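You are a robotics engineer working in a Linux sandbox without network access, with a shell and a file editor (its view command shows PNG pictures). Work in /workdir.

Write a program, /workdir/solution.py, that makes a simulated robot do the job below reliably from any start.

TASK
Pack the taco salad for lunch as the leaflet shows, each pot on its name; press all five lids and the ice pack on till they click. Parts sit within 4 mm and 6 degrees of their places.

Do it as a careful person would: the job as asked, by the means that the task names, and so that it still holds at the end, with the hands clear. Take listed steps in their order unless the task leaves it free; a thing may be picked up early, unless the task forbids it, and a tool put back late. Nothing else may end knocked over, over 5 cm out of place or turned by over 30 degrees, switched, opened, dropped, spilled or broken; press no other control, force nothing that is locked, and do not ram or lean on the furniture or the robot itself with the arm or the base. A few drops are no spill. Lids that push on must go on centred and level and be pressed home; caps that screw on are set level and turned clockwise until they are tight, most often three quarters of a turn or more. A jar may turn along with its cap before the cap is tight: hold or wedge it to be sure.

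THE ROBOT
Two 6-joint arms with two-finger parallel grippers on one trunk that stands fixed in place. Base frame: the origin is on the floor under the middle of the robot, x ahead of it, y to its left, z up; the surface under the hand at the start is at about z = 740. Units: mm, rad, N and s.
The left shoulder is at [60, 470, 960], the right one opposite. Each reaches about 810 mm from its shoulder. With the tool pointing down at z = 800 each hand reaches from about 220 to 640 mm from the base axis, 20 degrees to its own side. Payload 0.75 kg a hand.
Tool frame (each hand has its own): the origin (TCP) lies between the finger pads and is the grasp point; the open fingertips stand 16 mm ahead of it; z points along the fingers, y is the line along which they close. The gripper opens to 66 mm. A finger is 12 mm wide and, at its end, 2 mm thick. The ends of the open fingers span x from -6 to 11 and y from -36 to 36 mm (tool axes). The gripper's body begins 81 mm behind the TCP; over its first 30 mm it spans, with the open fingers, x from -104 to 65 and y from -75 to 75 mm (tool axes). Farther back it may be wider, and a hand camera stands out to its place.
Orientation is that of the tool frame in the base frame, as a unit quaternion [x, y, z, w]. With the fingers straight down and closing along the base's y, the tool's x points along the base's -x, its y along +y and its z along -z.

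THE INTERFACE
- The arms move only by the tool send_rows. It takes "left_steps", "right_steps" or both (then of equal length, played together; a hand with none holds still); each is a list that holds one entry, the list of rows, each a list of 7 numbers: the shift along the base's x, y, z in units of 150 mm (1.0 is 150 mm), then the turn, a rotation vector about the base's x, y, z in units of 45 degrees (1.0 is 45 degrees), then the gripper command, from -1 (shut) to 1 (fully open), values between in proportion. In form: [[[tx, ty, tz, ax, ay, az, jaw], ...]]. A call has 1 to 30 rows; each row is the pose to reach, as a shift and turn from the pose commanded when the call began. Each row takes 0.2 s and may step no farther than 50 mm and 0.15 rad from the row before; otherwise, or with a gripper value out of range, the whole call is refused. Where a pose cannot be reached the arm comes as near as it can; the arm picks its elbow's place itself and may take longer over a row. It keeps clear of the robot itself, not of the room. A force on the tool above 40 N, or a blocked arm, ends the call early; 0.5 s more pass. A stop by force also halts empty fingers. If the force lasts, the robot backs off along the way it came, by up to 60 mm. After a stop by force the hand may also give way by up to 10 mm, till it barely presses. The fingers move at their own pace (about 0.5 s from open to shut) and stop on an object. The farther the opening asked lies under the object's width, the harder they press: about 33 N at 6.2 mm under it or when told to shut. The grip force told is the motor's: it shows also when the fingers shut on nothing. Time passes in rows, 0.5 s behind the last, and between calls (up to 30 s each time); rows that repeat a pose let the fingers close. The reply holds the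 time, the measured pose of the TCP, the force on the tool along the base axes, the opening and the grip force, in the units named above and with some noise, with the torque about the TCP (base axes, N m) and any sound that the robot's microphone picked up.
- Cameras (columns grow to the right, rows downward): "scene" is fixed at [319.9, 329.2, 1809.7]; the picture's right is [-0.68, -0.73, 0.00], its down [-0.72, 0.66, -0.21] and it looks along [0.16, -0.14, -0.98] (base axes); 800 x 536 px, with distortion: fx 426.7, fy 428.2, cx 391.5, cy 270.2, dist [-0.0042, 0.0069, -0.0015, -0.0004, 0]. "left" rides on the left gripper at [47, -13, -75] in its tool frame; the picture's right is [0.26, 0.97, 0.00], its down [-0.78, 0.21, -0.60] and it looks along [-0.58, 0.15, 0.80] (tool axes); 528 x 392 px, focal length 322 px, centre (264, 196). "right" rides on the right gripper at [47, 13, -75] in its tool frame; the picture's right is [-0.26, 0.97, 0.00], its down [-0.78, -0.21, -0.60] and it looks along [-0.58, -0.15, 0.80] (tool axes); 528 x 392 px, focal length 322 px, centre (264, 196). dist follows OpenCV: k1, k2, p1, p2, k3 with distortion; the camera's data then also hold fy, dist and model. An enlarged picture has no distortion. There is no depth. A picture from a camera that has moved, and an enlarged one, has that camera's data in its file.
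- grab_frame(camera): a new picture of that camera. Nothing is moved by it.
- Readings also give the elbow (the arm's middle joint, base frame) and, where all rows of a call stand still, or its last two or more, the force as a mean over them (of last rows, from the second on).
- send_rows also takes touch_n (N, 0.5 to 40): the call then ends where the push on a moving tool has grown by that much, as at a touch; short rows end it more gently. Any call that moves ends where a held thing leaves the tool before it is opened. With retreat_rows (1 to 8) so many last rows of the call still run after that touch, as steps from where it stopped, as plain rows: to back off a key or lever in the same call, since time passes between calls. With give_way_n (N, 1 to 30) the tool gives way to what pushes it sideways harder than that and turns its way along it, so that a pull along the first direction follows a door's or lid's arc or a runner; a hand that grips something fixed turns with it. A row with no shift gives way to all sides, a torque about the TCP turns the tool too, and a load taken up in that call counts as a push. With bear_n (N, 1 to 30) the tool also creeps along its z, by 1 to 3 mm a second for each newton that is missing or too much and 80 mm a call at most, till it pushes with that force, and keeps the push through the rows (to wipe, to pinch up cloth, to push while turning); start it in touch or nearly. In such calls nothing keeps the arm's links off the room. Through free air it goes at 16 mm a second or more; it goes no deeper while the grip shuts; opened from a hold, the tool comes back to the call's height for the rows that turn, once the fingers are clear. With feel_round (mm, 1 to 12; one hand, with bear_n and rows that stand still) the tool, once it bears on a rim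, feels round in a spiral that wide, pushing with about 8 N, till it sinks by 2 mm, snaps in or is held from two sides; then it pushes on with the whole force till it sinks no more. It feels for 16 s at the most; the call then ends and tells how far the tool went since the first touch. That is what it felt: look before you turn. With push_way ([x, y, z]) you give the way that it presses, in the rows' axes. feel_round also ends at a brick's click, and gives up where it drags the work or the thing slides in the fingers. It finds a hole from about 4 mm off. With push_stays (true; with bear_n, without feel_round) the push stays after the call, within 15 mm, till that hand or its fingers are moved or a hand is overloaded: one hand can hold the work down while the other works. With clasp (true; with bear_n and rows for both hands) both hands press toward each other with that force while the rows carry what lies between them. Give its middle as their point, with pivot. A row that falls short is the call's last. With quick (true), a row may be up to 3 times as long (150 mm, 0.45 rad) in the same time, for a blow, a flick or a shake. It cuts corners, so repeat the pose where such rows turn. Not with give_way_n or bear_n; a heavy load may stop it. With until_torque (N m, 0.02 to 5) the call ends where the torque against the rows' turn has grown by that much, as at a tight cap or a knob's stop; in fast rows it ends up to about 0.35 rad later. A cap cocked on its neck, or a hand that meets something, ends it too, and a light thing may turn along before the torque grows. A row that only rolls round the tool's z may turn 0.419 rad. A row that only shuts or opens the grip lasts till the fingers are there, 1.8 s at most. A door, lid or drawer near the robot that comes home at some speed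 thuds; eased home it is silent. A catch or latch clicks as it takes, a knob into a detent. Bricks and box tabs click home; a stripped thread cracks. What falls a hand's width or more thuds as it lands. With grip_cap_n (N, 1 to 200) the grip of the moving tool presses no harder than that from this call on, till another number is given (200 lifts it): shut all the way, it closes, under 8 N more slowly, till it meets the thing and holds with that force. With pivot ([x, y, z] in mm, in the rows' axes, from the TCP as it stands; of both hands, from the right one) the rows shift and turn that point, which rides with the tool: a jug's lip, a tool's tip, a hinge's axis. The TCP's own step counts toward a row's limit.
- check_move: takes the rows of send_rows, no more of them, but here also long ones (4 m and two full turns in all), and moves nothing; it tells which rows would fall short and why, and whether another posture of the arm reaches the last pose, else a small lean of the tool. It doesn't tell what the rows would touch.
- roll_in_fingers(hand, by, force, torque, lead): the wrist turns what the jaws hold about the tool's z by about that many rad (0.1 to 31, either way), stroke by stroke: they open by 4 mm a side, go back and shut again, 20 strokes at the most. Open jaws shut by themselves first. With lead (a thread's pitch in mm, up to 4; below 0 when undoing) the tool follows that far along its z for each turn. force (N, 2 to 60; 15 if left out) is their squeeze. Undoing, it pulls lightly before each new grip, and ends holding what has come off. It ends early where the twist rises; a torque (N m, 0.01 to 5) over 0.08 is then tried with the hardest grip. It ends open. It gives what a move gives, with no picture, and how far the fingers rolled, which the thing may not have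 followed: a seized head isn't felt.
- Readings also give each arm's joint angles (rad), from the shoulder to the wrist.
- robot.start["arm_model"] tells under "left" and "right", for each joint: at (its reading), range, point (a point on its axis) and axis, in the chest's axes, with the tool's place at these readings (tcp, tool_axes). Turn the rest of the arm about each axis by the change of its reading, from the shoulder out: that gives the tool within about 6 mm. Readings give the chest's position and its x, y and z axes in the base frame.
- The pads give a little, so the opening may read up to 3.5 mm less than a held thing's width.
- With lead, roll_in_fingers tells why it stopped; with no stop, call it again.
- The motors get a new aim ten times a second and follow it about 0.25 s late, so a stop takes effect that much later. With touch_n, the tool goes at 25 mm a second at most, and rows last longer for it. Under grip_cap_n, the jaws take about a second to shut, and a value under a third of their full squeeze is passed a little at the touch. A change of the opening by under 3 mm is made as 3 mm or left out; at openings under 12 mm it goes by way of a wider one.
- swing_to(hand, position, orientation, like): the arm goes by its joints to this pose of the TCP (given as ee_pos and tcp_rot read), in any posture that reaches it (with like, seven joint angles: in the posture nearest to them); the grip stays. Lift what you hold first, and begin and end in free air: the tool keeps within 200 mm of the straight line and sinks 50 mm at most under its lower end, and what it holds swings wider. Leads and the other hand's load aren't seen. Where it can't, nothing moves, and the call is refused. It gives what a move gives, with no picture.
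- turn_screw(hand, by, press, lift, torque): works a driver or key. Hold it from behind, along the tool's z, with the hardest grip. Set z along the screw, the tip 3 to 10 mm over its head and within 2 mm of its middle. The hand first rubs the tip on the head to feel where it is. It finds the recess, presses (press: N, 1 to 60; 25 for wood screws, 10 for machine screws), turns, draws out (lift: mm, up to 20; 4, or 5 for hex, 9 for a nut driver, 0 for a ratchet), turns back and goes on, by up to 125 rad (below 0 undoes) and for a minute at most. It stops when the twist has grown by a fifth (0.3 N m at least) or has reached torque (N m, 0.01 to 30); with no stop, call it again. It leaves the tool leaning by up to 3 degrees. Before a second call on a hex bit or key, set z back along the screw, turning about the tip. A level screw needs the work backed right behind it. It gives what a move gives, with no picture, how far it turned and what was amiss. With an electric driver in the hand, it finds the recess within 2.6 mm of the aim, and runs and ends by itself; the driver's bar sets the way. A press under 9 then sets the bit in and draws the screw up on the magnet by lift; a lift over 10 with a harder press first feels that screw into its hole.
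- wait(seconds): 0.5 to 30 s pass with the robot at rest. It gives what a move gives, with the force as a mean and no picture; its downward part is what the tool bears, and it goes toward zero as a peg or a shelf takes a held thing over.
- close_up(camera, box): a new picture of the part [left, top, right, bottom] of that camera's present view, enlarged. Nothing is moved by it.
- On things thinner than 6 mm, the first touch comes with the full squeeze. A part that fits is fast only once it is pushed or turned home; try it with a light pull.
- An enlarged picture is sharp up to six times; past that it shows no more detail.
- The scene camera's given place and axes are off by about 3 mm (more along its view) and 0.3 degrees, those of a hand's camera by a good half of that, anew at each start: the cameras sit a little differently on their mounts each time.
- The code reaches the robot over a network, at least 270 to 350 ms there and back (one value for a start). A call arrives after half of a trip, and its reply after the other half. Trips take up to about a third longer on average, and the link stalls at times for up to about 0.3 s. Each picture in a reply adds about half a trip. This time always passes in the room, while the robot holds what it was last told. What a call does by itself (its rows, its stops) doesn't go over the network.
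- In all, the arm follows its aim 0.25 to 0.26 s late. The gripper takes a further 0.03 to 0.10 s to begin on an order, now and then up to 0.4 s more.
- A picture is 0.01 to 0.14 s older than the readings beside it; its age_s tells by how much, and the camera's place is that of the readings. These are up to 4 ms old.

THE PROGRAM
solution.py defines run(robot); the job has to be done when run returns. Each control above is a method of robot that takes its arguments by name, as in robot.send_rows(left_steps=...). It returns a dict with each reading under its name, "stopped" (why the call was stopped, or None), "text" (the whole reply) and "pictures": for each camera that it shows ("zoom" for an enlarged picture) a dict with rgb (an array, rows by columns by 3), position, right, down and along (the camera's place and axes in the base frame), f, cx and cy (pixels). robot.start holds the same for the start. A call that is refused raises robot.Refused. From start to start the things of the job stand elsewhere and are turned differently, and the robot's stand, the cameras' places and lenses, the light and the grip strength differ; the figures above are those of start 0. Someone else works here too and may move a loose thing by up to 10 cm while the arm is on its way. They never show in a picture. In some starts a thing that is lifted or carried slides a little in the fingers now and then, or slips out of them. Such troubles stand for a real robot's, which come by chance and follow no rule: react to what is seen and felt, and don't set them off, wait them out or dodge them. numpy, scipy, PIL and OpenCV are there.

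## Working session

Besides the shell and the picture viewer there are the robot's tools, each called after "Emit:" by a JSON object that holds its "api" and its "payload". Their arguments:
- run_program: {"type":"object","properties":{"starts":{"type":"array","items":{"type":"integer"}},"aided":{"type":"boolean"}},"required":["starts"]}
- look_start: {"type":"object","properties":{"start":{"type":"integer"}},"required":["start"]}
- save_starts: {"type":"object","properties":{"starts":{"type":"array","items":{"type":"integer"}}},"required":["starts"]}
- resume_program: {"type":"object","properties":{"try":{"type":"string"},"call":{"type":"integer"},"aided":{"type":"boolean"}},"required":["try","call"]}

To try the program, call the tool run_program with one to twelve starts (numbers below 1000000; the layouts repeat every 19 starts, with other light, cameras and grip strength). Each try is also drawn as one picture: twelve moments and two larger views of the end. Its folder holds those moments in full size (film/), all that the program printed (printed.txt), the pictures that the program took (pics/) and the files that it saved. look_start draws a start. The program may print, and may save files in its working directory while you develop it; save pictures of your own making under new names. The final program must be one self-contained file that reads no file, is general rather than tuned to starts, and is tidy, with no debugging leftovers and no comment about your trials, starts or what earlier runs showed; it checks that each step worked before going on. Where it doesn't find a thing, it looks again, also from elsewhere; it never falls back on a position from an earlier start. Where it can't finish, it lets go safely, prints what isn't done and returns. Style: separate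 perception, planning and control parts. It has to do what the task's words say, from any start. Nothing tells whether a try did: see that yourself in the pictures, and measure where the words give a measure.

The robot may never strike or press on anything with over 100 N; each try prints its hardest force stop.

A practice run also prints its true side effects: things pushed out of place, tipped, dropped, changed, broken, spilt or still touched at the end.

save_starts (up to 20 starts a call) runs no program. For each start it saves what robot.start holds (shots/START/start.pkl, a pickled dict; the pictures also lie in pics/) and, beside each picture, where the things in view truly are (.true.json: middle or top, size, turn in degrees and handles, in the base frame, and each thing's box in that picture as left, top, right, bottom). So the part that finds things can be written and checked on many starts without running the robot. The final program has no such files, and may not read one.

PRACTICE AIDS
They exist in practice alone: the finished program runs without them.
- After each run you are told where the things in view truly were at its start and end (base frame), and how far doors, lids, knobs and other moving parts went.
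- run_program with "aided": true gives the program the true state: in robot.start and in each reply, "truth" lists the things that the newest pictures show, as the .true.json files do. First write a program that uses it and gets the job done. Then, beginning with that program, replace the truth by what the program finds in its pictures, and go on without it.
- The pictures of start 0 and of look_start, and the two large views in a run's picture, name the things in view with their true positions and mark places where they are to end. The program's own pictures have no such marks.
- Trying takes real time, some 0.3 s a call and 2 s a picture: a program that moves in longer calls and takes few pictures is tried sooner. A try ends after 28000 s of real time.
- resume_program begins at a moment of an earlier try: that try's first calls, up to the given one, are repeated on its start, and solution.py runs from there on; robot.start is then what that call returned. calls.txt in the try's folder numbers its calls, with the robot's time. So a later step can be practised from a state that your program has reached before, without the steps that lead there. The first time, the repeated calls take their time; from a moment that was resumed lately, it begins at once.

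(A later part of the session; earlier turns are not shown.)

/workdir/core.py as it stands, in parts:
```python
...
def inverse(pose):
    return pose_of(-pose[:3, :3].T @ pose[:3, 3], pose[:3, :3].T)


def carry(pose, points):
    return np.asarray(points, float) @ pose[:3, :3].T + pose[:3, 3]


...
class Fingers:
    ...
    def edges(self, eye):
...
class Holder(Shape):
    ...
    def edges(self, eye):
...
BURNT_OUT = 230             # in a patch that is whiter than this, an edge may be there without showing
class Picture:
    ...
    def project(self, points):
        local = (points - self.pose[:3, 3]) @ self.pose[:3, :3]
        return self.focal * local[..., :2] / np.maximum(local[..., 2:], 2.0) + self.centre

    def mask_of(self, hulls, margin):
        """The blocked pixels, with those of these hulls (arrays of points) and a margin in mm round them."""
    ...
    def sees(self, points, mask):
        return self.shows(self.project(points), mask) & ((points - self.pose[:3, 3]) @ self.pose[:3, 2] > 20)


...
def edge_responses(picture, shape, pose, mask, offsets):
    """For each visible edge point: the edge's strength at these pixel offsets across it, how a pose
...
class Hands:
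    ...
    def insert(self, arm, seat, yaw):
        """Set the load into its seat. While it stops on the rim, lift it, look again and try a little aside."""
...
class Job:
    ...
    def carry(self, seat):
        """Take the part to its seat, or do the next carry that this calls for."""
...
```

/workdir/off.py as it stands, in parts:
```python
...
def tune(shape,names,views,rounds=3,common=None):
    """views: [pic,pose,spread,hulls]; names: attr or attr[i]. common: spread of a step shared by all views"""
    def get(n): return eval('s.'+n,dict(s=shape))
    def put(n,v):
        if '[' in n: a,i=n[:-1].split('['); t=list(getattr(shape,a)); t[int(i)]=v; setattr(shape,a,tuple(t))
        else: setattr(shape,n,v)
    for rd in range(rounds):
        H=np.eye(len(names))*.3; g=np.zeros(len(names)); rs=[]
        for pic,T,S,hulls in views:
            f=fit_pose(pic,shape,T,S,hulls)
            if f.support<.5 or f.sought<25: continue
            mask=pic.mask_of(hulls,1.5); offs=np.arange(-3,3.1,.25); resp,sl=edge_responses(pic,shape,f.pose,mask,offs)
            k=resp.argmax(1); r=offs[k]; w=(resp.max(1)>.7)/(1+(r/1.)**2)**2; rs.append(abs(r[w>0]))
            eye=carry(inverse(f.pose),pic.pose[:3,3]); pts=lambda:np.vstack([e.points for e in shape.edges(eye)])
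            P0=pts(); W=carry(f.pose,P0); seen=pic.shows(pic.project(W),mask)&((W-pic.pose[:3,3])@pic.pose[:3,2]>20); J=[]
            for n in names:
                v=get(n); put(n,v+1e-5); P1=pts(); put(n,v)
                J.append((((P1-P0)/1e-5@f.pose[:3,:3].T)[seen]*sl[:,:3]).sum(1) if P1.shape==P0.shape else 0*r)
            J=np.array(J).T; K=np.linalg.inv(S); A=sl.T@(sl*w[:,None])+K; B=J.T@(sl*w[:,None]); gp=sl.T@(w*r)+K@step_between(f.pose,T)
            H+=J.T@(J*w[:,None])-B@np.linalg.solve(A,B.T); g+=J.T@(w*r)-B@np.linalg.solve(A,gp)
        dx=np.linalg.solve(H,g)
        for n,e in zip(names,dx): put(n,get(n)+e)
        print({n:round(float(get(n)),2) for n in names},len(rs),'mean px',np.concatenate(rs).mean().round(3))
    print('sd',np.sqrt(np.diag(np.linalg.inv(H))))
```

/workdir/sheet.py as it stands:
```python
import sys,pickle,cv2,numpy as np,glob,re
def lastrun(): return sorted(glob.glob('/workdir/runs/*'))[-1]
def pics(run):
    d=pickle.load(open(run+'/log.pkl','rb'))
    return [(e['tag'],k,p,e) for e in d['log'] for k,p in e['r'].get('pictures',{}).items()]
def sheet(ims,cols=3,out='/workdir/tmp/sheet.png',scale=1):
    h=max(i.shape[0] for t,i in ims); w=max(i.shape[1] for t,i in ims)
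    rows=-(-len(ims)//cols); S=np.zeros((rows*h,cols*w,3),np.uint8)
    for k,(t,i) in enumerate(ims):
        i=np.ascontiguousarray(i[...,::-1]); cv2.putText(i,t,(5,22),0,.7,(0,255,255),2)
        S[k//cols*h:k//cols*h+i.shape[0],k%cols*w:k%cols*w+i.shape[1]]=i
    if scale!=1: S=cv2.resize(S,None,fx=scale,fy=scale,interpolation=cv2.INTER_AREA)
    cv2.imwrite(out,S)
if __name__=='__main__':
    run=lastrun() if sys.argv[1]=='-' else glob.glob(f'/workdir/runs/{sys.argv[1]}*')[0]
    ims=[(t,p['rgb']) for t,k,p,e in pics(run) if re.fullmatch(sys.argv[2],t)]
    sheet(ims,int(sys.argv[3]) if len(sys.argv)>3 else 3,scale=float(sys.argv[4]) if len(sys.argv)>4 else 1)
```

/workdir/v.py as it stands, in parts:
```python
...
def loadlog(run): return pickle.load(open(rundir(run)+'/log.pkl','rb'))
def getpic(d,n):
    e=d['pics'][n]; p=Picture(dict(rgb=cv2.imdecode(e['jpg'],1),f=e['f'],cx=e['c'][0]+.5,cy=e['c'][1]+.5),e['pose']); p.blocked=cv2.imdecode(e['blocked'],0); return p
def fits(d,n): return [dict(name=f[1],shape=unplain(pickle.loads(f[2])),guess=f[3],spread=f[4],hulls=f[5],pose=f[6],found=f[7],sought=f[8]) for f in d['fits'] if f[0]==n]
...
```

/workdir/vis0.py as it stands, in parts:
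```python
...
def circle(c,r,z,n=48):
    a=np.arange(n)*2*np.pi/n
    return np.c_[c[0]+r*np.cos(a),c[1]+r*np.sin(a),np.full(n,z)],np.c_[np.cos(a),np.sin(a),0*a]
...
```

Emit:
{"api": "run_program", "payload": {"starts": [161,153,154,156,157,158,160,162,164,148,151,152]}}

```text
start 161: the program ran to its end; ended at 4468 s after 2357 calls; force stops 0; side effects: none; picture: runs/034_start161/film.png
truly, at the start (base frame, mm): salad tub middle [537.0, 193.0, 785.0], turned 172.0 degrees; pot holder middle [570.0, 410.0, 759.0], turned -99.0 degrees; mince pot middle [302.0, 424.0, 768.0], turned -129.0 degrees; bean pot middle [320.0, 500.0, 768.0], turned -90.0 degrees; tomato pot middle [408.0, 498.0, 768.0], turned 86.0 degrees; cheese pot middle [390.0, 367.0, 768.0], turned 85.0 degrees; travel fork middle [281.0, 8.0, 752.0], turned 65.0 degrees; pot lid middle [401.0, 43.0, 753.0], turned -90.0 degrees; pot lid middle [401.0, -29.0, 753.0], turned -90.0 degrees; pot lid middle [402.0, -101.0, 753.0], turned -90.0 degrees; pot lid middle [402.0, -173.0, 753.0], turned -90.0 degrees; tub lid middle [560.0, -153.0, 751.0], turned -80.0 degrees; ice pack middle [317.0, -146.0, 758.0], turned -90.0 degrees; prep board middle [356.0, -66.0, 743.0], turned -90.0 degrees; prep board middle [360.0, 450.0, 743.0], turned -90.0 degrees
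truly, at the end (base frame, mm): salad tub middle [348.0, 186.0, 785.0], turned -173.0 degrees; pot holder middle [346.0, 186.0, 793.0], turned -173.0 degrees; mince pot middle [407.0, 151.0, 798.0], turned -173.0 degrees; bean pot middle [297.0, 138.0, 798.0], turned 148.0 degrees; tomato pot middle [395.0, 234.0, 798.0], turned -161.0 degrees; cheese pot middle [287.0, 221.0, 798.0], turned -22.0 degrees; travel fork middle [281.0, 8.0, 752.0], turned 65.0 degrees; pot lid middle [395.0, 234.0, 816.0], turned 86.0 degrees; pot lid middle [287.0, 221.0, 817.0], turned 60.0 degrees; pot lid middle [402.0, -101.0, 753.0], turned -90.0 degrees; pot lid middle [402.0, -173.0, 753.0], turned -90.0 degrees; tub lid middle [560.0, -153.0, 751.0], turned -80.0 degrees; ice pack middle [317.0, -146.0, 758.0], turned -90.0 degrees; prep board middle [360.0, 450.0, 743.0], turned -90.0 degrees
gains {'scene': 1.0, 'right': 1.0, 'left': 1.0}
Trouble: the pot lid is not seen where it should be
Trouble: the left arm stopped: stopped in row 10 (left hand): the held thing left the tool; the commanded pose is now the measured
The pot lid has slipped out of the fingers.
Trouble: the pot lid is not seen where it should be
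Trouble: the pot lid is not seen where it should be
Trouble: the pot lid is not seen where it should be
Not packed: tub lid, pot lid, pot lid, pot lid, ice pack, fork
END calls 2357 sim 4467.6 real 6024 cpu 266 troubles 5

start 153: the program ran to its end; ended at 1738 s after 797 calls; force stops 0; side effects: none; picture: runs/034_start153/film.png
truly, at the start (base frame, mm): salad tub middle [641.0, 150.0, 785.0], turned 12.0 degrees; pot holder middle [664.0, 370.0, 759.0], turned -98.0 degrees; mince pot middle [420.0, 350.0, 768.0], turned -90.0 degrees; bean pot middle [402.0, 428.0, 768.0], turned 76.0 degrees; tomato pot middle [498.0, 420.0, 768.0], turned -111.0 degrees; cheese pot middle [499.0, 313.0, 768.0], turned -177.0 degrees; travel fork middle [443.0, -59.0, 752.0], turned 90.0 degrees; pot lid middle [505.0, -21.0, 753.0], turned -89.0 degrees; pot lid middle [506.0, -93.0, 753.0], turned -89.0 degrees; pot lid middle [507.0, -165.0, 753.0], turned -89.0 degrees; pot lid middle [507.0, -237.0, 753.0], turned -89.0 degrees; tub lid middle [675.0, -105.0, 751.0], turned -87.0 degrees; ice pack middle [405.0, -193.0, 758.0], turned 146.0 degrees; prep board middle [461.0, -130.0, 743.0], turned -89.0 degrees; prep board middle [460.0, 400.0, 743.0], turned -90.0 degrees
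truly, at the end (base frame, mm): salad tub middle [522.0, 171.0, 785.0], turned 12.0 degrees; tub lid middle [522.0, 171.0, 833.0], turned 12.0 degrees; ice pack middle [522.0, 172.0, 845.0], turned 11.0 degrees; prep board middle [460.0, 400.0, 743.0], turned -90.0 degrees
gains {'scene': 1.0, 'right': 1.0, 'left': 1.9}
The lunch is packed.
END calls 797 sim 1737.6 real 2209 cpu 79 troubles 0

start 154: the program ran to its end; ended at 2154 s after 1151 calls; force stops 0; side effects: none; picture: runs/034_start154/film.png
truly, at the start (base frame, mm): salad tub middle [503.0, 49.0, 785.0], turned -98.0 degrees; pot holder middle [566.0, 305.0, 759.0], turned -90.0 degrees; mince pot middle [310.0, 224.0, 768.0], turned 28.0 degrees; bean pot middle [307.0, 347.0, 768.0], turned -149.0 degrees; tomato pot middle [430.0, 301.0, 768.0], turned -163.0 degrees; cheese pot middle [408.0, 227.0, 768.0], turned 159.0 degrees; travel fork middle [285.0, -90.0, 752.0], turned 106.0 degrees; pot lid middle [385.0, -126.0, 753.0], turned -85.0 degrees; pot lid middle [392.0, -198.0, 753.0], turned -85.0 degrees; pot lid middle [399.0, -269.0, 753.0], turned -85.0 degrees; pot lid middle [406.0, -341.0, 753.0], turned -85.0 degrees; tub lid middle [594.0, -303.0, 751.0], turned -77.0 degrees; ice pack middle [319.0, -321.0, 758.0], turned -85.0 degrees; prep board middle [351.0, -238.0, 743.0], turned -85.0 degrees; prep board middle [360.0, 300.0, 743.0], turned -90.0 degrees; lunch leaflet middle [774.0, 62.0, 873.0], turned -94.0 degrees
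truly, at the end (base frame, mm): salad tub middle [366.0, 46.0, 785.0], turned -74.0 degrees; pot holder middle [368.0, 46.0, 793.0], turned -74.0 degrees; bean pot middle [423.0, 6.0, 798.0], turned -135.0 degrees; cheese pot middle [344.0, -19.0, 798.0], turned 69.0 degrees; travel fork middle [368.0, 47.0, 809.0], turned -74.0 degrees; pot lid middle [423.0, 6.0, 816.0], turned -109.0 degrees; pot lid middle [344.0, -19.0, 816.0], turned -113.0 degrees; tub lid middle [366.0, 46.0, 833.0], turned -74.0 degrees; ice pack middle [366.0, 46.0, 846.0], turned -73.0 degrees; prep board middle [360.0, 300.0, 743.0], turned -90.0 degrees; prep board middle [350.0, -237.0, 743.0], turned -84.0 degrees
gains {'scene': 1.82, 'right': 1.9, 'left': 1.0}
Trouble: not found: pot lid, pot lid
Trouble: not found: pot lid
Trouble: not found: pot lid
The lunch is packed.
END calls 1151 sim 2153.4 real 2784 cpu 226 troubles 3

start 156: the program ran to its end; ended at 1331 s after 624 calls; force stops 0; side effects: none; picture: runs/034_start156/film.png
truly, at the start (base frame, mm): salad tub middle [478.0, 60.0, 785.0], turned -88.0 degrees; pot holder middle [561.0, 335.0, 759.0], turned 70.0 degrees; mince pot middle [307.0, 193.0, 768.0], turned 93.0 degrees; bean pot middle [291.0, 339.0, 768.0], turned 154.0 degrees; tomato pot middle [369.0, 328.0, 768.0], turned -118.0 degrees; cheese pot middle [391.0, 225.0, 768.0], turned 94.0 degrees; travel fork middle [304.0, -152.0, 752.0], turned 120.0 degrees; pot lid middle [394.0, -93.0, 753.0], turned 90.0 degrees; pot lid middle [399.0, -175.0, 753.0], turned -179.0 degrees; pot lid middle [411.0, -263.0, 753.0], turned -93.0 degrees; pot lid middle [407.0, -335.0, 753.0], turned -93.0 degrees; tub lid middle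 [565.0, -195.0, 751.0], turned -90.0 degrees; ice pack middle [324.0, -302.0, 758.0], turned -93.0 degrees; prep board middle [368.0, -225.0, 743.0], turned -93.0 degrees; prep board middle [360.0, 300.0, 743.0], turned -90.0 degrees
truly, at the end (base frame, mm): salad tub middle [331.0, 51.0, 785.0], turned -86.0 degrees; pot holder middle [333.0, 50.0, 793.0], turned -86.0 degrees; mince pot middle [372.0, 107.0, 798.0], turned -153.0 degrees; bean pot middle [378.0, -1.0, 798.0], turned 167.0 degrees; tomato pot middle [288.0, 102.0, 798.0], turned -54.0 degrees; cheese pot middle [294.0, -6.0, 798.0], turned 7.0 degrees; travel fork middle [333.0, 51.0, 809.0], turned -87.0 degrees; pot lid middle [372.0, 107.0, 816.0], turned 64.0 degrees; pot lid middle [288.0, 102.0, 816.0], turned 170.0 degrees; pot lid middle [378.0, -1.0, 816.0], turned -151.0 degrees; pot lid middle [294.0, -6.0, 816.0], turned 27.0 degrees; tub lid middle [331.0, 51.0, 833.0], turned -86.0 degrees; ice pack middle [331.0, 51.0, 845.0], turned -87.0 degrees; prep board middle [360.0, 300.0, 743.0], turned -90.0 degrees; prep board middle [368.0, -225.0, 743.0], turned -93.0 degrees
gains {'scene': 1.0, 'right': 1.0, 'left': 1.9}
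Trouble: the tomato pot is not seen where it should be
The lunch is packed.
END calls 624 sim 1330.6 real 1846 cpu 77 troubles 1

start 157: the program ran to its end; ended at 1345 s after 1038 calls; force stops 0; side effects: none; picture: runs/034_start157/film.png
truly, at the start (base frame, mm): salad tub middle [544.0, 46.0, 785.0], turned -93.0 degrees; pot holder middle [624.0, 306.0, 759.0], turned -90.0 degrees; mince pot middle [362.0, 212.0, 768.0], turned 155.0 degrees; bean pot middle [359.0, 314.0, 768.0], turned -83.0 degrees; tomato pot middle [436.0, 331.0, 768.0], turned -55.0 degrees; cheese pot middle [441.0, 203.0, 768.0], turned 128.0 degrees; travel fork middle [373.0, -164.0, 752.0], turned -90.0 degrees; pot lid middle [458.0, -122.0, 753.0], turned -90.0 degrees; pot lid middle [458.0, -194.0, 753.0], turned -90.0 degrees; pot lid middle [458.0, -266.0, 753.0], turned -90.0 degrees; pot lid middle [481.0, -344.0, 753.0], turned -38.0 degrees; tub lid middle [615.0, -195.0, 751.0], turned -90.0 degrees; ice pack middle [350.0, -299.0, 758.0], turned 11.0 degrees; prep board middle [413.0, -230.0, 743.0], turned -90.0 degrees; prep board middle [424.0, 298.0, 743.0], turned -83.0 degrees
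truly, at the end (base frame, mm): salad tub middle [544.0, 46.0, 785.0], turned -93.0 degrees; pot holder middle [624.0, 306.0, 759.0], turned -90.0 degrees; mince pot middle [362.0, 212.0, 768.0], turned 155.0 degrees; bean pot middle [359.0, 314.0, 768.0], turned -83.0 degrees; tomato pot middle [436.0, 331.0, 768.0], turned -55.0 degrees; cheese pot middle [441.0, 203.0, 768.0], turned 128.0 degrees; travel fork middle [373.0, -164.0, 752.0], turned -90.0 degrees; pot lid middle [458.0, -122.0, 753.0], turned -90.0 degrees; pot lid middle [458.0, -194.0, 753.0], turned -90.0 degrees; pot lid middle [458.0, -266.0, 753.0], turned -90.0 degrees; pot lid middle [481.0, -344.0, 753.0], turned -38.0 degrees; tub lid middle [615.0, -195.0, 751.0], turned -90.0 degrees; ice pack middle [350.0, -299.0, 758.0], turned 11.0 degrees; prep board middle [424.0, 298.0, 743.0], turned -83.0 degrees; prep board middle [413.0, -230.0, 743.0], turned -90.0 degrees
gains {'scene': 1.46, 'right': 1.83, 'left': 1.0}
Trouble: not found: pot lid, pot lid
Trouble: not found: pot lid, pot lid
Trouble: not found: pot lid
Trouble: not found: pot lid
...
Trouble: not found: pot lid
Trouble: not found: pot lid
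Not packed: tub lid, holder, pot lid, pot lid, pot lid, pot lid, ice pack, fork, mince pot, beans pot, tomato pot, cheese pot
END calls 1038 sim 1344.9 real 2027 cpu 346 troubles 7

start 158: the program ran to its end; ended at 1543 s after 716 calls; force stops 0; side effects: none; picture: runs/034_start158/film.png
truly, at the start (base frame, mm): salad tub middle [532.0, 50.0, 785.0], turned 101.0 degrees; pot holder middle [588.0, 296.0, 759.0], turned -88.0 degrees; mince pot middle [319.0, 271.0, 766.0], turned -4.0 degrees; bean pot middle [345.0, 358.0, 768.0], turned -30.0 degrees; tomato pot middle [376.0, 198.0, 768.0], turned -117.0 degrees; cheese pot middle [453.0, 226.0, 768.0], turned 56.0 degrees; travel fork middle [346.0, -124.0, 752.0], turned -71.0 degrees; pot lid middle [452.0, -121.0, 753.0], turned -88.0 degrees; pot lid middle [454.0, -193.0, 753.0], turned -88.0 degrees; pot lid middle [465.0, -261.0, 753.0], turned -92.0 degrees; pot lid middle [459.0, -337.0, 753.0], turned -88.0 degrees; tub lid middle [608.0, -207.0, 751.0], turned -90.0 degrees; ice pack middle [336.0, -316.0, 758.0], turned -65.0 degrees; prep board middle [410.0, 300.0, 743.0], turned -90.0 degrees; prep board middle [410.0, -230.0, 743.0], turned -88.0 degrees
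truly, at the end (base frame, mm): salad tub middle [374.0, 56.0, 785.0], turned 90.0 degrees; pot holder middle [375.0, 57.0, 793.0], turned -90.0 degrees; mince pot middle [417.0, 112.0, 798.0], turned 28.0 degrees; bean pot middle [416.0, 1.0, 798.0], turned -76.0 degrees; tomato pot middle [334.0, 111.0, 798.0], turned 4.0 degrees; cheese pot middle [332.0, 2.0, 798.0], turned -32.0 degrees; travel fork middle [375.0, 59.0, 809.0], turned -91.0 degrees; pot lid middle [416.0, 1.0, 816.0], turned -152.0 degrees; pot lid middle [332.0, 2.0, 816.0], turned -60.0 degrees; tub lid middle [374.0, 56.0, 833.0], turned -90.0 degrees; ice pack middle [374.0, 56.0, 846.0], turned -90.0 degrees; prep board middle [410.0, 300.0, 743.0], turned -90.0 degrees; prep board middle [408.0, -226.0, 743.0], turned -88.0 degrees
gains {'scene': 1.9, 'right': 1.9, 'left': 1.0}
The lunch is packed.
END calls 716 sim 1543.3 real 2066 cpu 78 troubles 0

start 160: the program ran to its end; ended at 1401 s after 661 calls; force stops 0; side effects: none; picture: runs/034_start160/film.png
truly, at the start (base frame, mm): salad tub middle [574.0, 69.0, 785.0], turned 173.0 degrees; pot holder middle [606.0, 300.0, 759.0], turned -90.0 degrees; mince pot middle [370.0, 250.0, 768.0], turned -90.0 degrees; bean pot middle [381.0, 313.0, 768.0], turned -80.0 degrees; tomato pot middle [458.0, 312.0, 768.0], turned -141.0 degrees; cheese pot middle [478.0, 200.0, 768.0], turned -2.0 degrees; travel fork middle [368.0, -116.0, 752.0], turned 94.0 degrees; pot lid middle [446.0, -110.0, 753.0], turned -88.0 degrees; pot lid middle [449.0, -182.0, 753.0], turned -88.0 degrees; pot lid middle [452.0, -254.0, 753.0], turned -88.0 degrees; pot lid middle [455.0, -326.0, 753.0], turned -88.0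 degrees; tub lid middle [619.0, -164.0, 751.0], turned -92.0 degrees; ice pack middle [369.0, -301.0, 758.0], turned -88.0 degrees; prep board middle [405.0, -220.0, 743.0], turned -88.0 degrees; prep board middle [410.0, 300.0, 743.0], turned -90.0 degrees
truly, at the end (base frame, mm): salad tub middle [401.0, 59.0, 785.0], turned -174.0 degrees; pot holder middle [401.0, 57.0, 793.0], turned 6.0 degrees; mince pot middle [342.0, 94.0, 798.0], turned -158.0 degrees; bean pot middle [451.0, 104.0, 798.0], turned 9.0 degrees; tomato pot middle [352.0, 10.0, 798.0], turned 123.0 degrees; cheese pot middle [460.0, 20.0, 798.0], turned 4.0 degrees; travel fork middle [402.0, 57.0, 809.0], turned 5.0 degrees; pot lid middle [460.0, 20.0, 816.0], turned 2.0 degrees; pot lid middle [352.0, 10.0, 816.0], turned 23.0 degrees; tub lid middle [401.0, 59.0, 833.0], turned -174.0 degrees; ice pack middle [401.0, 58.0, 846.0], turned -174.0 degrees; prep board middle [410.0, 300.0, 743.0], turned -90.0 degrees; prep board middle [405.0, -220.0, 743.0], turned -88.0 degrees
gains {'scene': 1.37, 'right': 1.57, 'left': 1.53}
The lunch is packed.
END calls 661 sim 1401.3 real 1953 cpu 79 troubles 0

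start 162: the program ran to its end; ended at 1186 s after 836 calls; force stops 0; side effects: none; picture: runs/034_start162/film.png
truly, at the start (base frame, mm): salad tub middle [543.0, 34.0, 785.0], turned -4.0 degrees; pot holder middle [558.0, 294.0, 759.0], turned -96.0 degrees; mince pot middle [313.0, 241.0, 768.0], turned -95.0 degrees; bean pot middle [322.0, 340.0, 768.0], turned -95.0 degrees; tomato pot middle [394.0, 326.0, 768.0], turned -141.0 degrees; cheese pot middle [410.0, 249.0, 768.0], turned 90.0 degrees; travel fork middle [299.0, -121.0, 752.0], turned 97.0 degrees; pot lid middle [415.0, -117.0, 753.0], turned -90.0 degrees; pot lid middle [415.0, -189.0, 753.0], turned -90.0 degrees; pot lid middle [415.0, -261.0, 753.0], turned -90.0 degrees; pot lid middle [415.0, -333.0, 753.0], turned -90.0 degrees; tub lid middle [565.0, -180.0, 751.0], turned -94.0 degrees; ice pack middle [330.0, -305.0, 758.0], turned -90.0 degrees; prep board middle [370.0, -225.0, 743.0], turned -90.0 degrees; prep board middle [357.0, 287.0, 743.0], turned -95.0 degrees
truly, at the end (base frame, mm): salad tub middle [543.0, 34.0, 785.0], turned -4.0 degrees; pot holder middle [558.0, 294.0, 759.0], turned -96.0 degrees; mince pot middle [313.0, 241.0, 768.0], turned -95.0 degrees; bean pot middle [322.0, 340.0, 768.0], turned -95.0 degrees; tomato pot middle [394.0, 326.0, 768.0], turned -141.0 degrees; cheese pot middle [410.0, 249.0, 768.0], turned 90.0 degrees; travel fork middle [299.0, -121.0, 752.0], turned 97.0 degrees; pot lid middle [415.0, -117.0, 753.0], turned -90.0 degrees; pot lid middle [415.0, -189.0, 753.0], turned -90.0 degrees; pot lid middle [415.0, -261.0, 753.0], turned -90.0 degrees; pot lid middle [415.0, -333.0, 753.0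], turned -90.0 degrees; tub lid middle [565.0, -180.0, 751.0], turned -94.0 degrees; ice pack middle [330.0, -305.0, 758.0], turned -90.0 degrees; prep board middle [357.0, 287.0, 743.0], turned -95.0 degrees; prep board middle [370.0, -225.0, 743.0], turned -90.0 degrees
gains {'scene': 1.9, 'right': 1.7, 'left': 1.9}
Trouble: not found: pot lid
Trouble: not found: pot lid
Trouble: not found: pot lid
Trouble: not found: pot lid
...
Trouble: not found: pot lid
Trouble: the labels on the holder cannot be read
Not packed: tub lid, holder, pot lid, pot lid, pot lid, pot lid, ice pack, fork, mince pot, beans pot, tomato pot, cheese pot
END calls 836 sim 1185.8 real 1751 cpu 261 troubles 7

start 164: the program ran to its end; ended at 1967 s after 932 calls; force stops 0; side effects: none; picture: runs/034_start164/film.png
truly, at the start (base frame, mm): salad tub middle [577.0, 45.0, 785.0], turned -14.0 degrees; pot holder middle [614.0, 266.0, 759.0], turned -85.0 degrees; mince pot middle [341.0, 268.0, 768.0], turned 47.0 degrees; bean pot middle [370.0, 350.0, 768.0], turned -90.0 degrees; tomato pot middle [484.0, 352.0, 768.0], turned 3.0 degrees; cheese pot middle [454.0, 213.0, 768.0], turned 160.0 degrees; travel fork middle [342.0, -92.0, 752.0], turned 80.0 degrees; pot lid middle [458.0, -122.0, 753.0], turned -90.0 degrees; pot lid middle [458.0, -194.0, 753.0], turned -90.0 degrees; pot lid middle [458.0, -266.0, 753.0], turned -90.0 degrees; pot lid middle [481.0, -344.0, 753.0], turned -48.0 degrees; tub lid middle [632.0, -301.0, 751.0], turned 82.0 degrees; ice pack middle [372.0, -348.0, 758.0], turned -73.0 degrees; prep board middle [413.0, -230.0, 743.0], turned -90.0 degrees; prep board middle [410.0, 300.0, 743.0], turned -90.0 degrees
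truly, at the end (base frame, mm): salad tub middle [477.0, 32.0, 785.0], turned 9.0 degrees; pot holder middle [478.0, 31.0, 793.0], turned -171.0 degrees; mince pot middle [539.0, -2.0, 798.0], turned 63.0 degrees; bean pot middle [431.0, -19.0, 798.0], turned 125.0 degrees; tomato pot middle [526.0, 80.0, 798.0], turned -34.0 degrees; cheese pot middle [418.0, 64.0, 798.0], turned 84.0 degrees; travel fork middle [478.0, 30.0, 809.0], turned -171.0 degrees; pot lid middle [526.0, 80.0, 816.0], turned -156.0 degrees; pot lid middle [418.0, 64.0, 816.0], turned -82.0 degrees; pot lid middle [539.0, -2.0, 816.0], turned -115.0 degrees; pot lid middle [431.0, -19.0, 816.0], turned 67.0 degrees; tub lid middle [477.0, 32.0, 833.0], turned 8.0 degrees; ice pack middle [477.0, 32.0, 845.0], turned -172.0 degrees; prep board middle [410.0, 300.0, 743.0], turned -90.0 degrees; prep board middle [412.0, -230.0, 743.0], turned -90.0 degrees
gains {'scene': 1.0, 'right': 1.0, 'left': 1.83}
Trouble: the beans pot is not seen where it should be
Trouble: the pot lid is not seen where it should be
The lunch is packed.
END calls 932 sim 1967.2 real 2578 cpu 116 troubles 2

start 148: the program ran to its end; ended at 1209 s after 870 calls; force stops 0; side effects: none; picture: runs/034_start148/film.png
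truly, at the start (base frame, mm): salad tub middle [501.0, -68.0, 785.0], turned -89.0 degrees; pot holder middle [575.0, 173.0, 759.0], turned -93.0 degrees; mince pot middle [325.0, 116.0, 768.0], turned -163.0 degrees; bean pot middle [335.0, 221.0, 768.0], turned -80.0 degrees; tomato pot middle [430.0, 255.0, 768.0], turned 109.0 degrees; cheese pot middle [411.0, 113.0, 768.0], turned 108.0 degrees; travel fork middle [322.0, -222.0, 752.0], turned 107.0 degrees; pot lid middle [408.0, -222.0, 753.0], turned -90.0 degrees; pot lid middle [408.0, -294.0, 753.0], turned -90.0 degrees; pot lid middle [408.0, -366.0, 753.0], turned -90.0 degrees; pot lid middle [461.0, -444.0, 751.0], turned 8.0 degrees; tub lid middle [565.0, -295.0, 751.0], turned -90.0 degrees; ice pack middle [311.0, -377.0, 758.0], turned -116.0 degrees; prep board middle [360.0, 200.0, 743.0], turned -90.0 degrees; prep board middle [363.0, -330.0, 743.0], turned -90.0 degrees
truly, at the end (base frame, mm): salad tub middle [501.0, -68.0, 785.0], turned -89.0 degrees; pot holder middle [575.0, 173.0, 759.0], turned -93.0 degrees; mince pot middle [325.0, 116.0, 768.0], turned -163.0 degrees; bean pot middle [335.0, 221.0, 768.0], turned -80.0 degrees; tomato pot middle [430.0, 255.0, 768.0], turned 109.0 degrees; cheese pot middle [411.0, 113.0, 768.0], turned 108.0 degrees; travel fork middle [322.0, -222.0, 752.0], turned 107.0 degrees; pot lid middle [408.0, -222.0, 753.0], turned -90.0 degrees; pot lid middle [408.0, -294.0, 753.0], turned -90.0 degrees; pot lid middle [408.0, -366.0, 753.0], turned -90.0 degrees; pot lid middle [461.0, -444.0, 751.0], turned 8.0 degrees; tub lid middle [565.0, -295.0, 751.0], turned -90.0 degrees; ice pack middle [311.0, -377.0, 758.0], turned -116.0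 degrees; prep board middle [363.0, -330.0, 743.0], turned -90.0 degrees; prep board middle [360.0, 200.0, 743.0], turned -90.0 degrees
gains {'scene': 1.63, 'right': 1.77, 'left': 1.9}
Trouble: not found: pot lid
Trouble: not found: pot lid
Trouble: not found: pot lid
Trouble: not found: pot lid
...
Trouble: not found: pot lid
Trouble: not found: pot lid
Not packed: tub lid, holder, pot lid, pot lid, pot lid, pot lid, ice pack, fork, mince pot, beans pot, tomato pot, cheese pot
END calls 870 sim 1209.1 real 1803 cpu 267 troubles 7

start 151: the program ran to its end; ended at 320 s after 129 calls; force stops 0; side effects: none; picture: runs/034_start151/film.png
truly, at the start (base frame, mm): salad tub middle [604.0, 149.0, 785.0], turned -89.0 degrees; pot holder middle [678.0, 405.0, 759.0], turned -90.0 degrees; mince pot middle [409.0, 344.0, 768.0], turned -152.0 degrees; bean pot middle [451.0, 416.0, 768.0], turned -172.0 degrees; tomato pot middle [530.0, 440.0, 768.0], turned -102.0 degrees; cheese pot middle [543.0, 338.0, 768.0], turned 81.0 degrees; travel fork middle [438.0, 28.0, 751.0], turned 93.0 degrees; pot lid middle [509.0, -23.0, 753.0], turned -89.0 degrees; pot lid middle [510.0, -95.0, 753.0], turned -89.0 degrees; pot lid middle [511.0, -167.0, 753.0], turned -89.0 degrees; pot lid middle [512.0, -239.0, 753.0], turned -89.0 degrees; tub lid middle [658.0, -107.0, 751.0], turned -89.0 degrees; ice pack middle [404.0, -155.0, 758.0], turned -32.0 degrees; prep board middle [465.0, -132.0, 743.0], turned -89.0 degrees; prep board middle [481.0, 400.0, 743.0], turned -102.0 degrees
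truly, at the end (base frame, mm): salad tub middle [604.0, 149.0, 785.0], turned -89.0 degrees; pot holder middle [678.0, 405.0, 759.0], turned -90.0 degrees; mince pot middle [409.0, 344.0, 768.0], turned -152.0 degrees; bean pot middle [451.0, 416.0, 768.0], turned -172.0 degrees; tomato pot middle [530.0, 440.0, 768.0], turned -102.0 degrees; cheese pot middle [543.0, 338.0, 768.0], turned 81.0 degrees; travel fork middle [438.0, 28.0, 751.0], turned 93.0 degrees; pot lid middle [509.0, -23.0, 753.0], turned -89.0 degrees; pot lid middle [510.0, -95.0, 753.0], turned -89.0 degrees; pot lid middle [511.0, -167.0, 753.0], turned -89.0 degrees; pot lid middle [512.0, -239.0, 753.0], turned -89.0 degrees; tub lid middle [658.0, -107.0, 751.0], turned -89.0 degrees; ice pack middle [404.0, -155.0, 758.0], turned -32.0 degrees; prep board middle [481.0, 400.0, 743.0], turned -102.0 degrees
gains {'scene': 1.0, 'right': 1.0, 'left': 1.9}
Trouble: the labels on the holder cannot be read
Trouble: the labels on the holder cannot be read
Trouble: the labels on the holder cannot be read
Trouble: the labels on the holder cannot be read
...
Trouble: the labels on the holder cannot be read
Trouble: the labels on the holder cannot be read
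Not packed: tub lid, holder, pot lid, pot lid, pot lid, pot lid, ice pack, fork, mince pot, beans pot, tomato pot, cheese pot
END calls 129 sim 319.6 real 447 cpu 44 troubles 7

start 152: the program ran to its end; ended at 1670 s after 803 calls; force stops 0; side effects: none; picture: runs/034_start152/film.png
truly, at the start (base frame, mm): salad tub middle [625.0, 158.0, 785.0], turned -9.0 degrees; pot holder middle [652.0, 387.0, 759.0], turned -95.0 degrees; mince pot middle [426.0, 345.0, 768.0], turned -172.0 degrees; bean pot middle [396.0, 440.0, 768.0], turned -86.0 degrees; tomato pot middle [476.0, 446.0, 768.0], turned -86.0 degrees; cheese pot middle [496.0, 349.0, 768.0], turned 138.0 degrees; travel fork middle [435.0, 29.0, 751.0], turned 97.0 degrees; pot lid middle [508.0, -22.0, 753.0], turned -90.0 degrees; pot lid middle [380.0, -92.0, 753.0], turned 144.0 degrees; pot lid middle [508.0, -166.0, 753.0], turned -90.0 degrees; pot lid middle [508.0, -238.0, 753.0], turned -90.0 degrees; tub lid middle [663.0, -68.0, 751.0], turned -83.0 degrees; ice pack middle [395.0, -249.0, 758.0], turned -25.0 degrees; prep board middle [463.0, -130.0, 743.0], turned -90.0 degrees; prep board middle [440.0, 393.0, 743.0], turned -86.0 degrees
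truly, at the end (base frame, mm): salad tub middle [546.0, 189.0, 785.0], turned 3.0 degrees; travel fork middle [549.0, 189.0, 809.0], turned 3.0 degrees; pot lid middle [600.0, 234.0, 816.0], turned 11.0 degrees; pot lid middle [492.0, 230.0, 816.0], turned 105.0 degrees; tub lid middle [546.0, 189.0, 833.0], turned 3.0 degrees; ice pack middle [546.0, 189.0, 845.0], turned -178.0 degrees; prep board middle [440.0, 393.0, 743.0], turned -86.0 degrees
gains {'scene': 1.0, 'right': 1.0, 'left': 1.9}
The lunch is packed.
END calls 803 sim 1670.1 real 2183 cpu 79 troubles 0
```

```bash
cd /workdir
grep -c . runs/034_start161/trace.txt; grep -E "^STEP|^Trouble|^The " runs/034_start161/trace.txt | awk '{$2="";print}' | cut -c1-70 | sed -n 1,60p
```

```text
2119
STEP  t 0 start
STEP  t 5 take_stock
STEP  t 5 calibrate
STEP  t 44 calibrate
STEP  t 75 draw_tub_near
STEP  t 119 carry holder
STEP  t 217 inspect holder
STEP  t 221 <lambda>
STEP  t 221 carry mince pot
STEP  t 286 inspect mince pot
STEP  t 288 carry beans pot
STEP  t 355 inspect beans pot
STEP  t 360 carry tomato pot
STEP  t 426 inspect tomato pot
STEP  t 434 carry cheese pot
STEP  t 498 inspect cheese pot
STEP  t 503 carry pot lid
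STEP  t 582 inspect pot lid
STEP  t 586 carry pot lid
STEP  t 649 inspect pot lid
STEP  t 652 carry pot lid
Trouble:  pot lid is not seen where it should be
STEP  t 682 take_stock
Trouble:  left arm stopped: stopped in row 10 (left hand): the held th
STEP  t 692 take_stock
The  lid has slipped out of the fingers.
STEP  t 796 carry pot lid
STEP  t 893 inspect pot lid
STEP  t 899 carry pot lid
Trouble:  pot lid is not seen where it should be
STEP  t 912 take_stock
STEP  t 920 carry pot lid
STEP  t 933 carry pot lid
STEP  t 947 carry pot lid
STEP  t 1006 inspect pot lid
STEP  t 1013 carry pot lid
STEP  t 1022 carry pot lid
Trouble:  pot lid is not seen where it should be
STEP  t 1042 take_stock
STEP  t 1054 carry pot lid
STEP  t 1069 carry pot lid
STEP  t 1130 inspect pot lid
STEP  t 1135 carry pot lid
STEP  t 1201 inspect pot lid
STEP  t 1207 carry pot lid
STEP  t 1274 inspect pot lid
STEP  t 1279 carry pot lid
STEP  t 1340 inspect pot lid
STEP  t 1346 carry pot lid
STEP  t 1408 inspect pot lid
STEP  t 1413 carry pot lid
STEP  t 1473 inspect pot lid
STEP  t 1479 carry pot lid
STEP  t 1558 inspect pot lid
STEP  t 1564 carry pot lid
STEP  t 1626 inspect pot lid
STEP  t 1632 carry pot lid
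STEP  t 1696 inspect pot lid
STEP  t 1702 carry pot lid
STEP  t 1767 inspect pot lid
```

```bash
cd /workdir && sed -n 138,260p src/65_handling.py
```

```text
    def insert(self, arm, seat, yaw):
        """Set the load into its seat. While it stops on the rim, lift it, look again and try a little aside."""
        part, world = arm.load, self.world

        def goal(height, shift=(0, 0)):
            return pose_of([*shift, height]) @ seat.pose @ spin(yaw) @ inverse(part.local)

        def look():
            picture = self.look(arm, part)
            seen = world.measure(picture, seat.landmark)
            if seen and seat.base is not seat.landmark:
                world.measure(picture, seat.base)
            return seen

        for count, shift in enumerate(HOPS[:8] if part.shape.large else HOPS):
            if part.shape.large and count == 0:
                self.fly(arm, goal(seat.entry + 7))
            elif not part.shape.large and count % 4 == 0:
                self.go_to_look_past_load(arm, goal(0))
                if look() is False:
                    raise Trouble(f'the {seat.landmark.name} is not seen where it should be')
                if pose_cost(arm, goal(0), arm.grip.handle.opening, world.others(part)) > 40:
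                    raise Trouble(f'the {part.name} cannot be put in as it is held')
                self.descend(arm, goal(seat.entry + 7))
            look()
            arm.settle(goal(seat.entry + 3, shift), 0.5, part.local[:3, 3])
            arm.lower(goal(seat.rest - 3, shift))
            world.jostle(seat.base)
            self.look(arm, part)
            if seat.misfit[1] < seat.slack:
                arm.push(arm.pose, 0)
                return self.let_go(arm, seat.base)
            arm.line(raised(arm.pose, 10), free=False)
        raise Trouble(f'the {part.name} does not go into its seat')

    def press(self, seat):
        """Press on the middle of the part with the shut fingertips, harder and harder till it clicks."""
        part = seat.part
        arm, rotation = plan_poke(self.arms, carry(part.pose, Z * part.shape.height), self.world.others(part))
        low_edge = FINGER_END - X * np.clip(rotation[2, 0] * 100, -5, 5)

        def touch(height):
            return pose_of(carry(part.pose, Z * (part.shape.height + height)) - rotation @ low_edge, rotation)

        self.go_to_vantage(arm, touch(0), part)
        self.look(arm, part)
        self.descend(arm, touch(25))
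        self.look(arm, part)
        arm.set_jaw(0)
        arm.settle(touch(5), 1)
        clicks = arm.clicks
        if arm.lower(touch(-4), 4) < 1.5 and arm.lower(touch(-12), 4) < 1.5:
            raise Trouble(f'the fingers did not meet the {part.name}')
        for force in PRESS_FORCES:
            if arm.clicks == clicks:
                arm.push(touch(0), force)
        arm.push(touch(0), 1)
        self.world.jostle(part)
        self.let_go(arm)
```

```bash
cd /workdir && awk '/STEP #[0-9]+ t 503 /{f=1} /STEP #[0-9]+ t 692 /{f=0} f' runs/034_start161/trace.txt | grep -v " l set\| l low" | cut -c1-170 | head -70; echo ....; grep "MISFIT inspect pot lid" runs/034_start161/trace.txt | awk '{printf "%s:%s/%s/%s ", $1,$7,$9,$11}'; echo; for d in runs/034_*; do echo $d $(grep -c "MISFIT inspect pot lid" $d/trace.txt); done
```

```text
STEP #237 t 503 carry pot lid
 PLAN pot lid [403.6 41.1 744.9 y0 t0.1] left cost 2.3 lean 12 pt (0, 0, 7) head 45 stop False cpu 1.2
   #240 see pot lid True *25/44 [-1.7 -0.8  0.   0.3 -0.1 -1.1] -> [403.5 41.1 744.8 y-1 t0.1]
   #243 see pot lid True *42/53 40/52 47/59 [-0.3  1.3  0.6  0.7 -0.5 -0.8] -> [403.3 41.4 745.7 y-1 t0.5]
  #251 l shut -> 52.8
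   #253 see pot lid(held) True *43/48 43/48 43/48 [ 0.4  0.7 -0.2 -0.  -0.1 -0. ] -> [403.0 42.7 768.4 y-1 t0.6]
   #258 see pot lid(held) True *45/52 45/52 45/52 [ 0.2 -0.1 -0.1  0.  -0.  -0. ] -> [355.4 314.1 856.2 y-100 t0.4]
   #258 see holder True *147/170 146/169 [-0.1 -1.2 -0.6  0.1 -0.4 -0. ] -> [359.3 185.9 773.7 y-175 t0.1]
   #258 see tomato pot True *43/43 [-0.3 -0.3  0.2 -0.  -0.1 -0. ] -> [410.5 231.9 776.7 y65 t0.1]
   #261 see pot lid(held) True *27/40 21/34 27/36 [-0.3  0.6  0.4 -0.2 -0.  -0. ] -> [411.6 231.5 827.5 y-100 t0.4]
   #261 see holder True *49/55 49/55 [-0.3  0.4 -0.5  0.   0.1  0.1] -> [359.1 185.9 773.7 y-175 t0.1]
   #261 see tomato pot True *16/16 [-0.1  0.1  0.   0.  -0.   0. ] -> [410.3 232.1 776.7 y65 t0.1]
  #267 l push 6 off [-1.3  1.3 -3.4  0.2  0.2  0.1] F [ 1.2 -0.5  1.1]
  #270 l push 6 off [-0.1  0.3 -0.2 -0.  -0.2  0.1] F [ 0.3 -0.6  6.5]
   #271 see pot lid(held) True *43/52 33/44 36/46 [ 0.1 -0.2 -0.2 -0.2 -0.  -0. ] -> [410.3 232.3 810.0 y-100 t0.3]
  #271 MISFIT insert pot lid side 0.3 height -0.2 turn 0.3
  #272 l push 0 off [ 0.3 -0.4 -0.  -0.1  0.1 -0. ] F [ 1.4 -0.9  7.1]
STEP #275 t 582 inspect pot lid
   #277 see holder True *142/173 140/172 [-0.1  0.1 -0.7 -0.3 -0.1 -0.3] -> [359.0 186.2 773.7 y-175 t0.1]
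   #277 see pot lid True 35/56 31/54 *43/48 [-1.2 -0.1  2.  -6.  -9.1 -0.1] -> [410.1 231.8 811.0 y-101 t10.4]
  #277 MISFIT inspect pot lid side 0.3 height 3.2 turn 10.5
STEP #277 t 586 carry pot lid
 PLAN pot lid [410.1 231.8 811.0 y-101 t10.4] left cost 1.7 lean 12 pt (0, 0, 7) head -72 stop False cpu 0.9
   #279 see pot lid True *41/68 44/69 45/71 [-2.5  4.1  0.9 -1.6  2.1 -2.1] -> [409.6 232.6 810.8 y-102 t10.0]
   #282 see pot lid True *38/63 37/62 45/65 [ 0.9 -0.5 -1.3 -0.6  0.7 -0.8] -> [409.8 232.6 810.4 y-102 t10.0]
  #288 l push 6 off [-1.9  0.9 -3.8  0.3  0.4 -0.1] F [-0.1 -0.2  1.3]
  #290 l shut -> 52.5
   #292 see pot lid(held) True *25/45 28/45 27/44 [-1.4  0.5  0.2 -0.6  0.3 -0.1] -> [409.1 232.3 835.3 y-102 t9.8]
   #295 see pot lid(held) True 25/55 28/53 *37/52 [-1.  -1.9 -2.3 -4.1  2.3 -0.1] -> [355.9 311.1 853.4 y-85 t3.7]
   #295 see holder True *131/160 130/159 [ 0.4 -0.8 -1.  -0.  -0.2  0.3] -> [359.6 184.7 773.6 y-175 t0.1]
   #295 see tomato pot True *42/43 [-0.5  0.3 -0.  -0.1 -0.1  0. ] -> [410.7 230.9 776.6 y65 t0.1]
   #298 see pot lid(held) True *35/48 34/47 34/45 [-0.4 -0.5 -0.3 -0.6  0.7  0.1] -> [410.7 229.9 826.0 y-85 t0.7]
   #298 see holder True *41/45 41/45 [-0.4  0.8  0.2 -0.1 -0.2 -0.1] -> [359.3 185.1 773.6 y-175 t0.1]
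   #298 see tomato pot None 0/0  -> [410.5 231.1 776.6 y65 t0.1]
  #305 l push 6 off [ 0.5  0.3 -0.6 -0.2 -0.1  0.3] F [ 0.3 -0.2  6.1]
   #306 see pot lid(held) True *38/51 38/51 37/50 [-0.3 -0.   1.2 -0.1 -0.  -0. ] -> [410.9 231.2 810.7 y-85 t0.2]
  #306 MISFIT insert pot lid side 0.5 height 0.5 turn 0.3
  #307 l push 0 off [ 0.1 -0.1 -0.5 -0.1 -0.2 -0.1] F [ 0.7 -0.6  5.1]
STEP #310 t 649 inspect pot lid
   #312 see holder True *155/181 156/181 [ 1.1  0.1 -1.  -0.3 -0.1 -0.3] -> [360.0 185.4 773.6 y-176 t0.1]
   #312 see pot lid True 41/63 43/61 *57/58 [-1.4  0.4  1.8 -4.9 -9.   0. ] -> [411.4 231.3 811.3 y-85 t10.2]
  #312 MISFIT inspect pot lid side 0.2 height 3.4 turn 10.1
STEP #312 t 652 carry pot lid
 PLAN pot lid [411.4 231.3 811.3 y-85 t10.2] left cost 1.9 lean 12 pt (0, 0, 7) head -72 stop False cpu 0.7
   #314 see pot lid True *47/70 44/69 48/69 [-2.3  4.1  0.9 -2.2  2.4 -2.5] -> [410.8 232.4 811.1 y-87 t9.7]
   #317 see pot lid True *39/62 39/63 33/58 [ 0.6 -0.4 -0.8 -0.8  1.  -0.7] -> [410.9 232.4 810.8 y-87 t9.6]
  #323 l shut -> 52.5
   #325 see pot lid(held) True *29/49 29/49 31/48 [-0.8 -0.2 -1.  -1.2 -0.  -0.1] -> [410.3 232.8 835.8 y-88 t9.9]
   #328 see pot lid(held) False 23/52 31/54 32/48  -> [356.8 311.0 855.7 y-71 t0.1]
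Trouble: the pot lid is not seen where it should be
STEP #328 t 682 take_stock
   #331 TEXT stopped in row 10 (left hand): the held thing left the tool; the commanded pose is now the measured one
Trouble: the left arm stopped: stopped in row 10 (left hand): the held thing left the tool; the commanded pose is now the measured one
....
#277:0.3/3.2/10.5 #312:0.2/3.4/10.1 #451:0.9/2.5/10.7 #506:1.4/3.6/9.8 #564:0.5/3.5/8.9 #601:1.1/3.3/9.7 #638:0.5/3.9/9.7 #672:0.6/3.3/9.9 #706:0.7/3.6/9.2 #739:0.6/3.1/9.8 #784:0.3/3.0/9.5 #819:0.6/2.9/10.1 #855:0.4/3.2/9.1 #891:0.7/3.6/10.0 #925:0.8/2.9/10.7 #958:0.9/3.7/9.4 #993:0.3/3.1/9.5 #1030:0.1/3.5/8.9 #1068:0.3/3.4/9.6 #1154:1.0/3.6/9.8 #1190:0.5/3.8/9.1 #1284:0.8/2.9/9.0 #1320:0.8/3.0/9.3 #1357:0.2/3.6/9.1 #1394:0.5/2.8/9.7 #1429:0.5/1.5/3.8 #1479:0.4/4.0/9.4 #1511:0.5/3.7/9.4 #1543:0.1/3.8/9.1 #1576:1.2/3.4/9.1 #1607:0.3/3.8/8.9 #1643:0.7/3.7/8.7 #1678:0.6/3.6/8.9 #1712:0.1/3.7/9.4 #1748:0.9/3.4/9.4 #1782:0.4/4.5/9.2 #1849:1.2/4.4/8.5 #1886:0.8/3.4/9.1 #1922:1.5/3.3/9.4 #1956:0.3/3.6/8.3 #1991:0.8/3.4/9.0 #2027:0.3/3.5/9.6 #2071:0.3/3.5/9.7 #2127:1.2/4.2/8.9 #2158:0.4/3.9/9.3 #2216:1.2/3.7/9.3 #2251:0.7/3.6/9.1 #2286:0.2/3.6/9.5 #2322:0.7/4.2/9.0 #2355:0.4/3.6/9.0 
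runs/034_start148 0
runs/034_start151 0
runs/034_start152 5
runs/034_start153 4
runs/034_start154 5
runs/034_start156 4
runs/034_start157 0
runs/034_start158 6
runs/034_start160 5
runs/034_start161 50
runs/034_start162 0
runs/034_start164 8
```

```bash
cd /workdir && sed -i 's/resp,sl=edge_responses/resp,sl,_=edge_responses/' off.py && ./r tmp/pts.py 034_161:277 034_161:312 034_161:279 034_161:328 034_161:295 034_161:271 "name=pot lid" which=0 k=1 cols=3 gamma=2.5 && cp tmp/sheet.png tmp/a.png && python3 - <<'E'
import sys; sys.path.insert(0,'/workdir')
from v import *
d=loadlog('034_161'); ims=[]
for n in (277,312,328):
    p=getpic(d,n); F=[f for f in fits(d,n) if f['name']=='pot lid']
    c=p.project(carry(F[0]['guess'],Z*8)).astype(int); R=80 if n!=328 else 130
    for f in (None,F[0],F[-1]):
        k=480/(2*R); im=cv2.copyMakeBorder((255*(p.rgb/255)**2.5).astype(np.uint8),200,200,200,200,0)[c[1]+200-R:c[1]+200+R,c[0]+200-R:c[0]+200+R]; im=cv2.resize(im,None,fx=k,fy=k,interpolation=cv2.INTER_CUBIC)
        if f:
            pose=f['pose']; shape=f['shape']; mask=p.mask_of(f['hulls'],1.5); resp,_,_=edge_responses(p,shape,pose,mask,np.arange(-1,1.1,.5))
            P=carry(pose,np.vstack([e.points for e in shape.edges(carry(inverse(pose),p.pose[:3,3]))])); P=P[p.sees(P,mask)]
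            for u,r in zip(p.project(P),resp.max(1)): cv2.circle(im,tuple(map(int,((u-c+R+.5)*k-.5).round())),2,(0,255,0) if r>.7 else (0,0,255),-1)
        ims.append((str(n),im))
sheet(ims,3)
E
```

```text
(no output)
```

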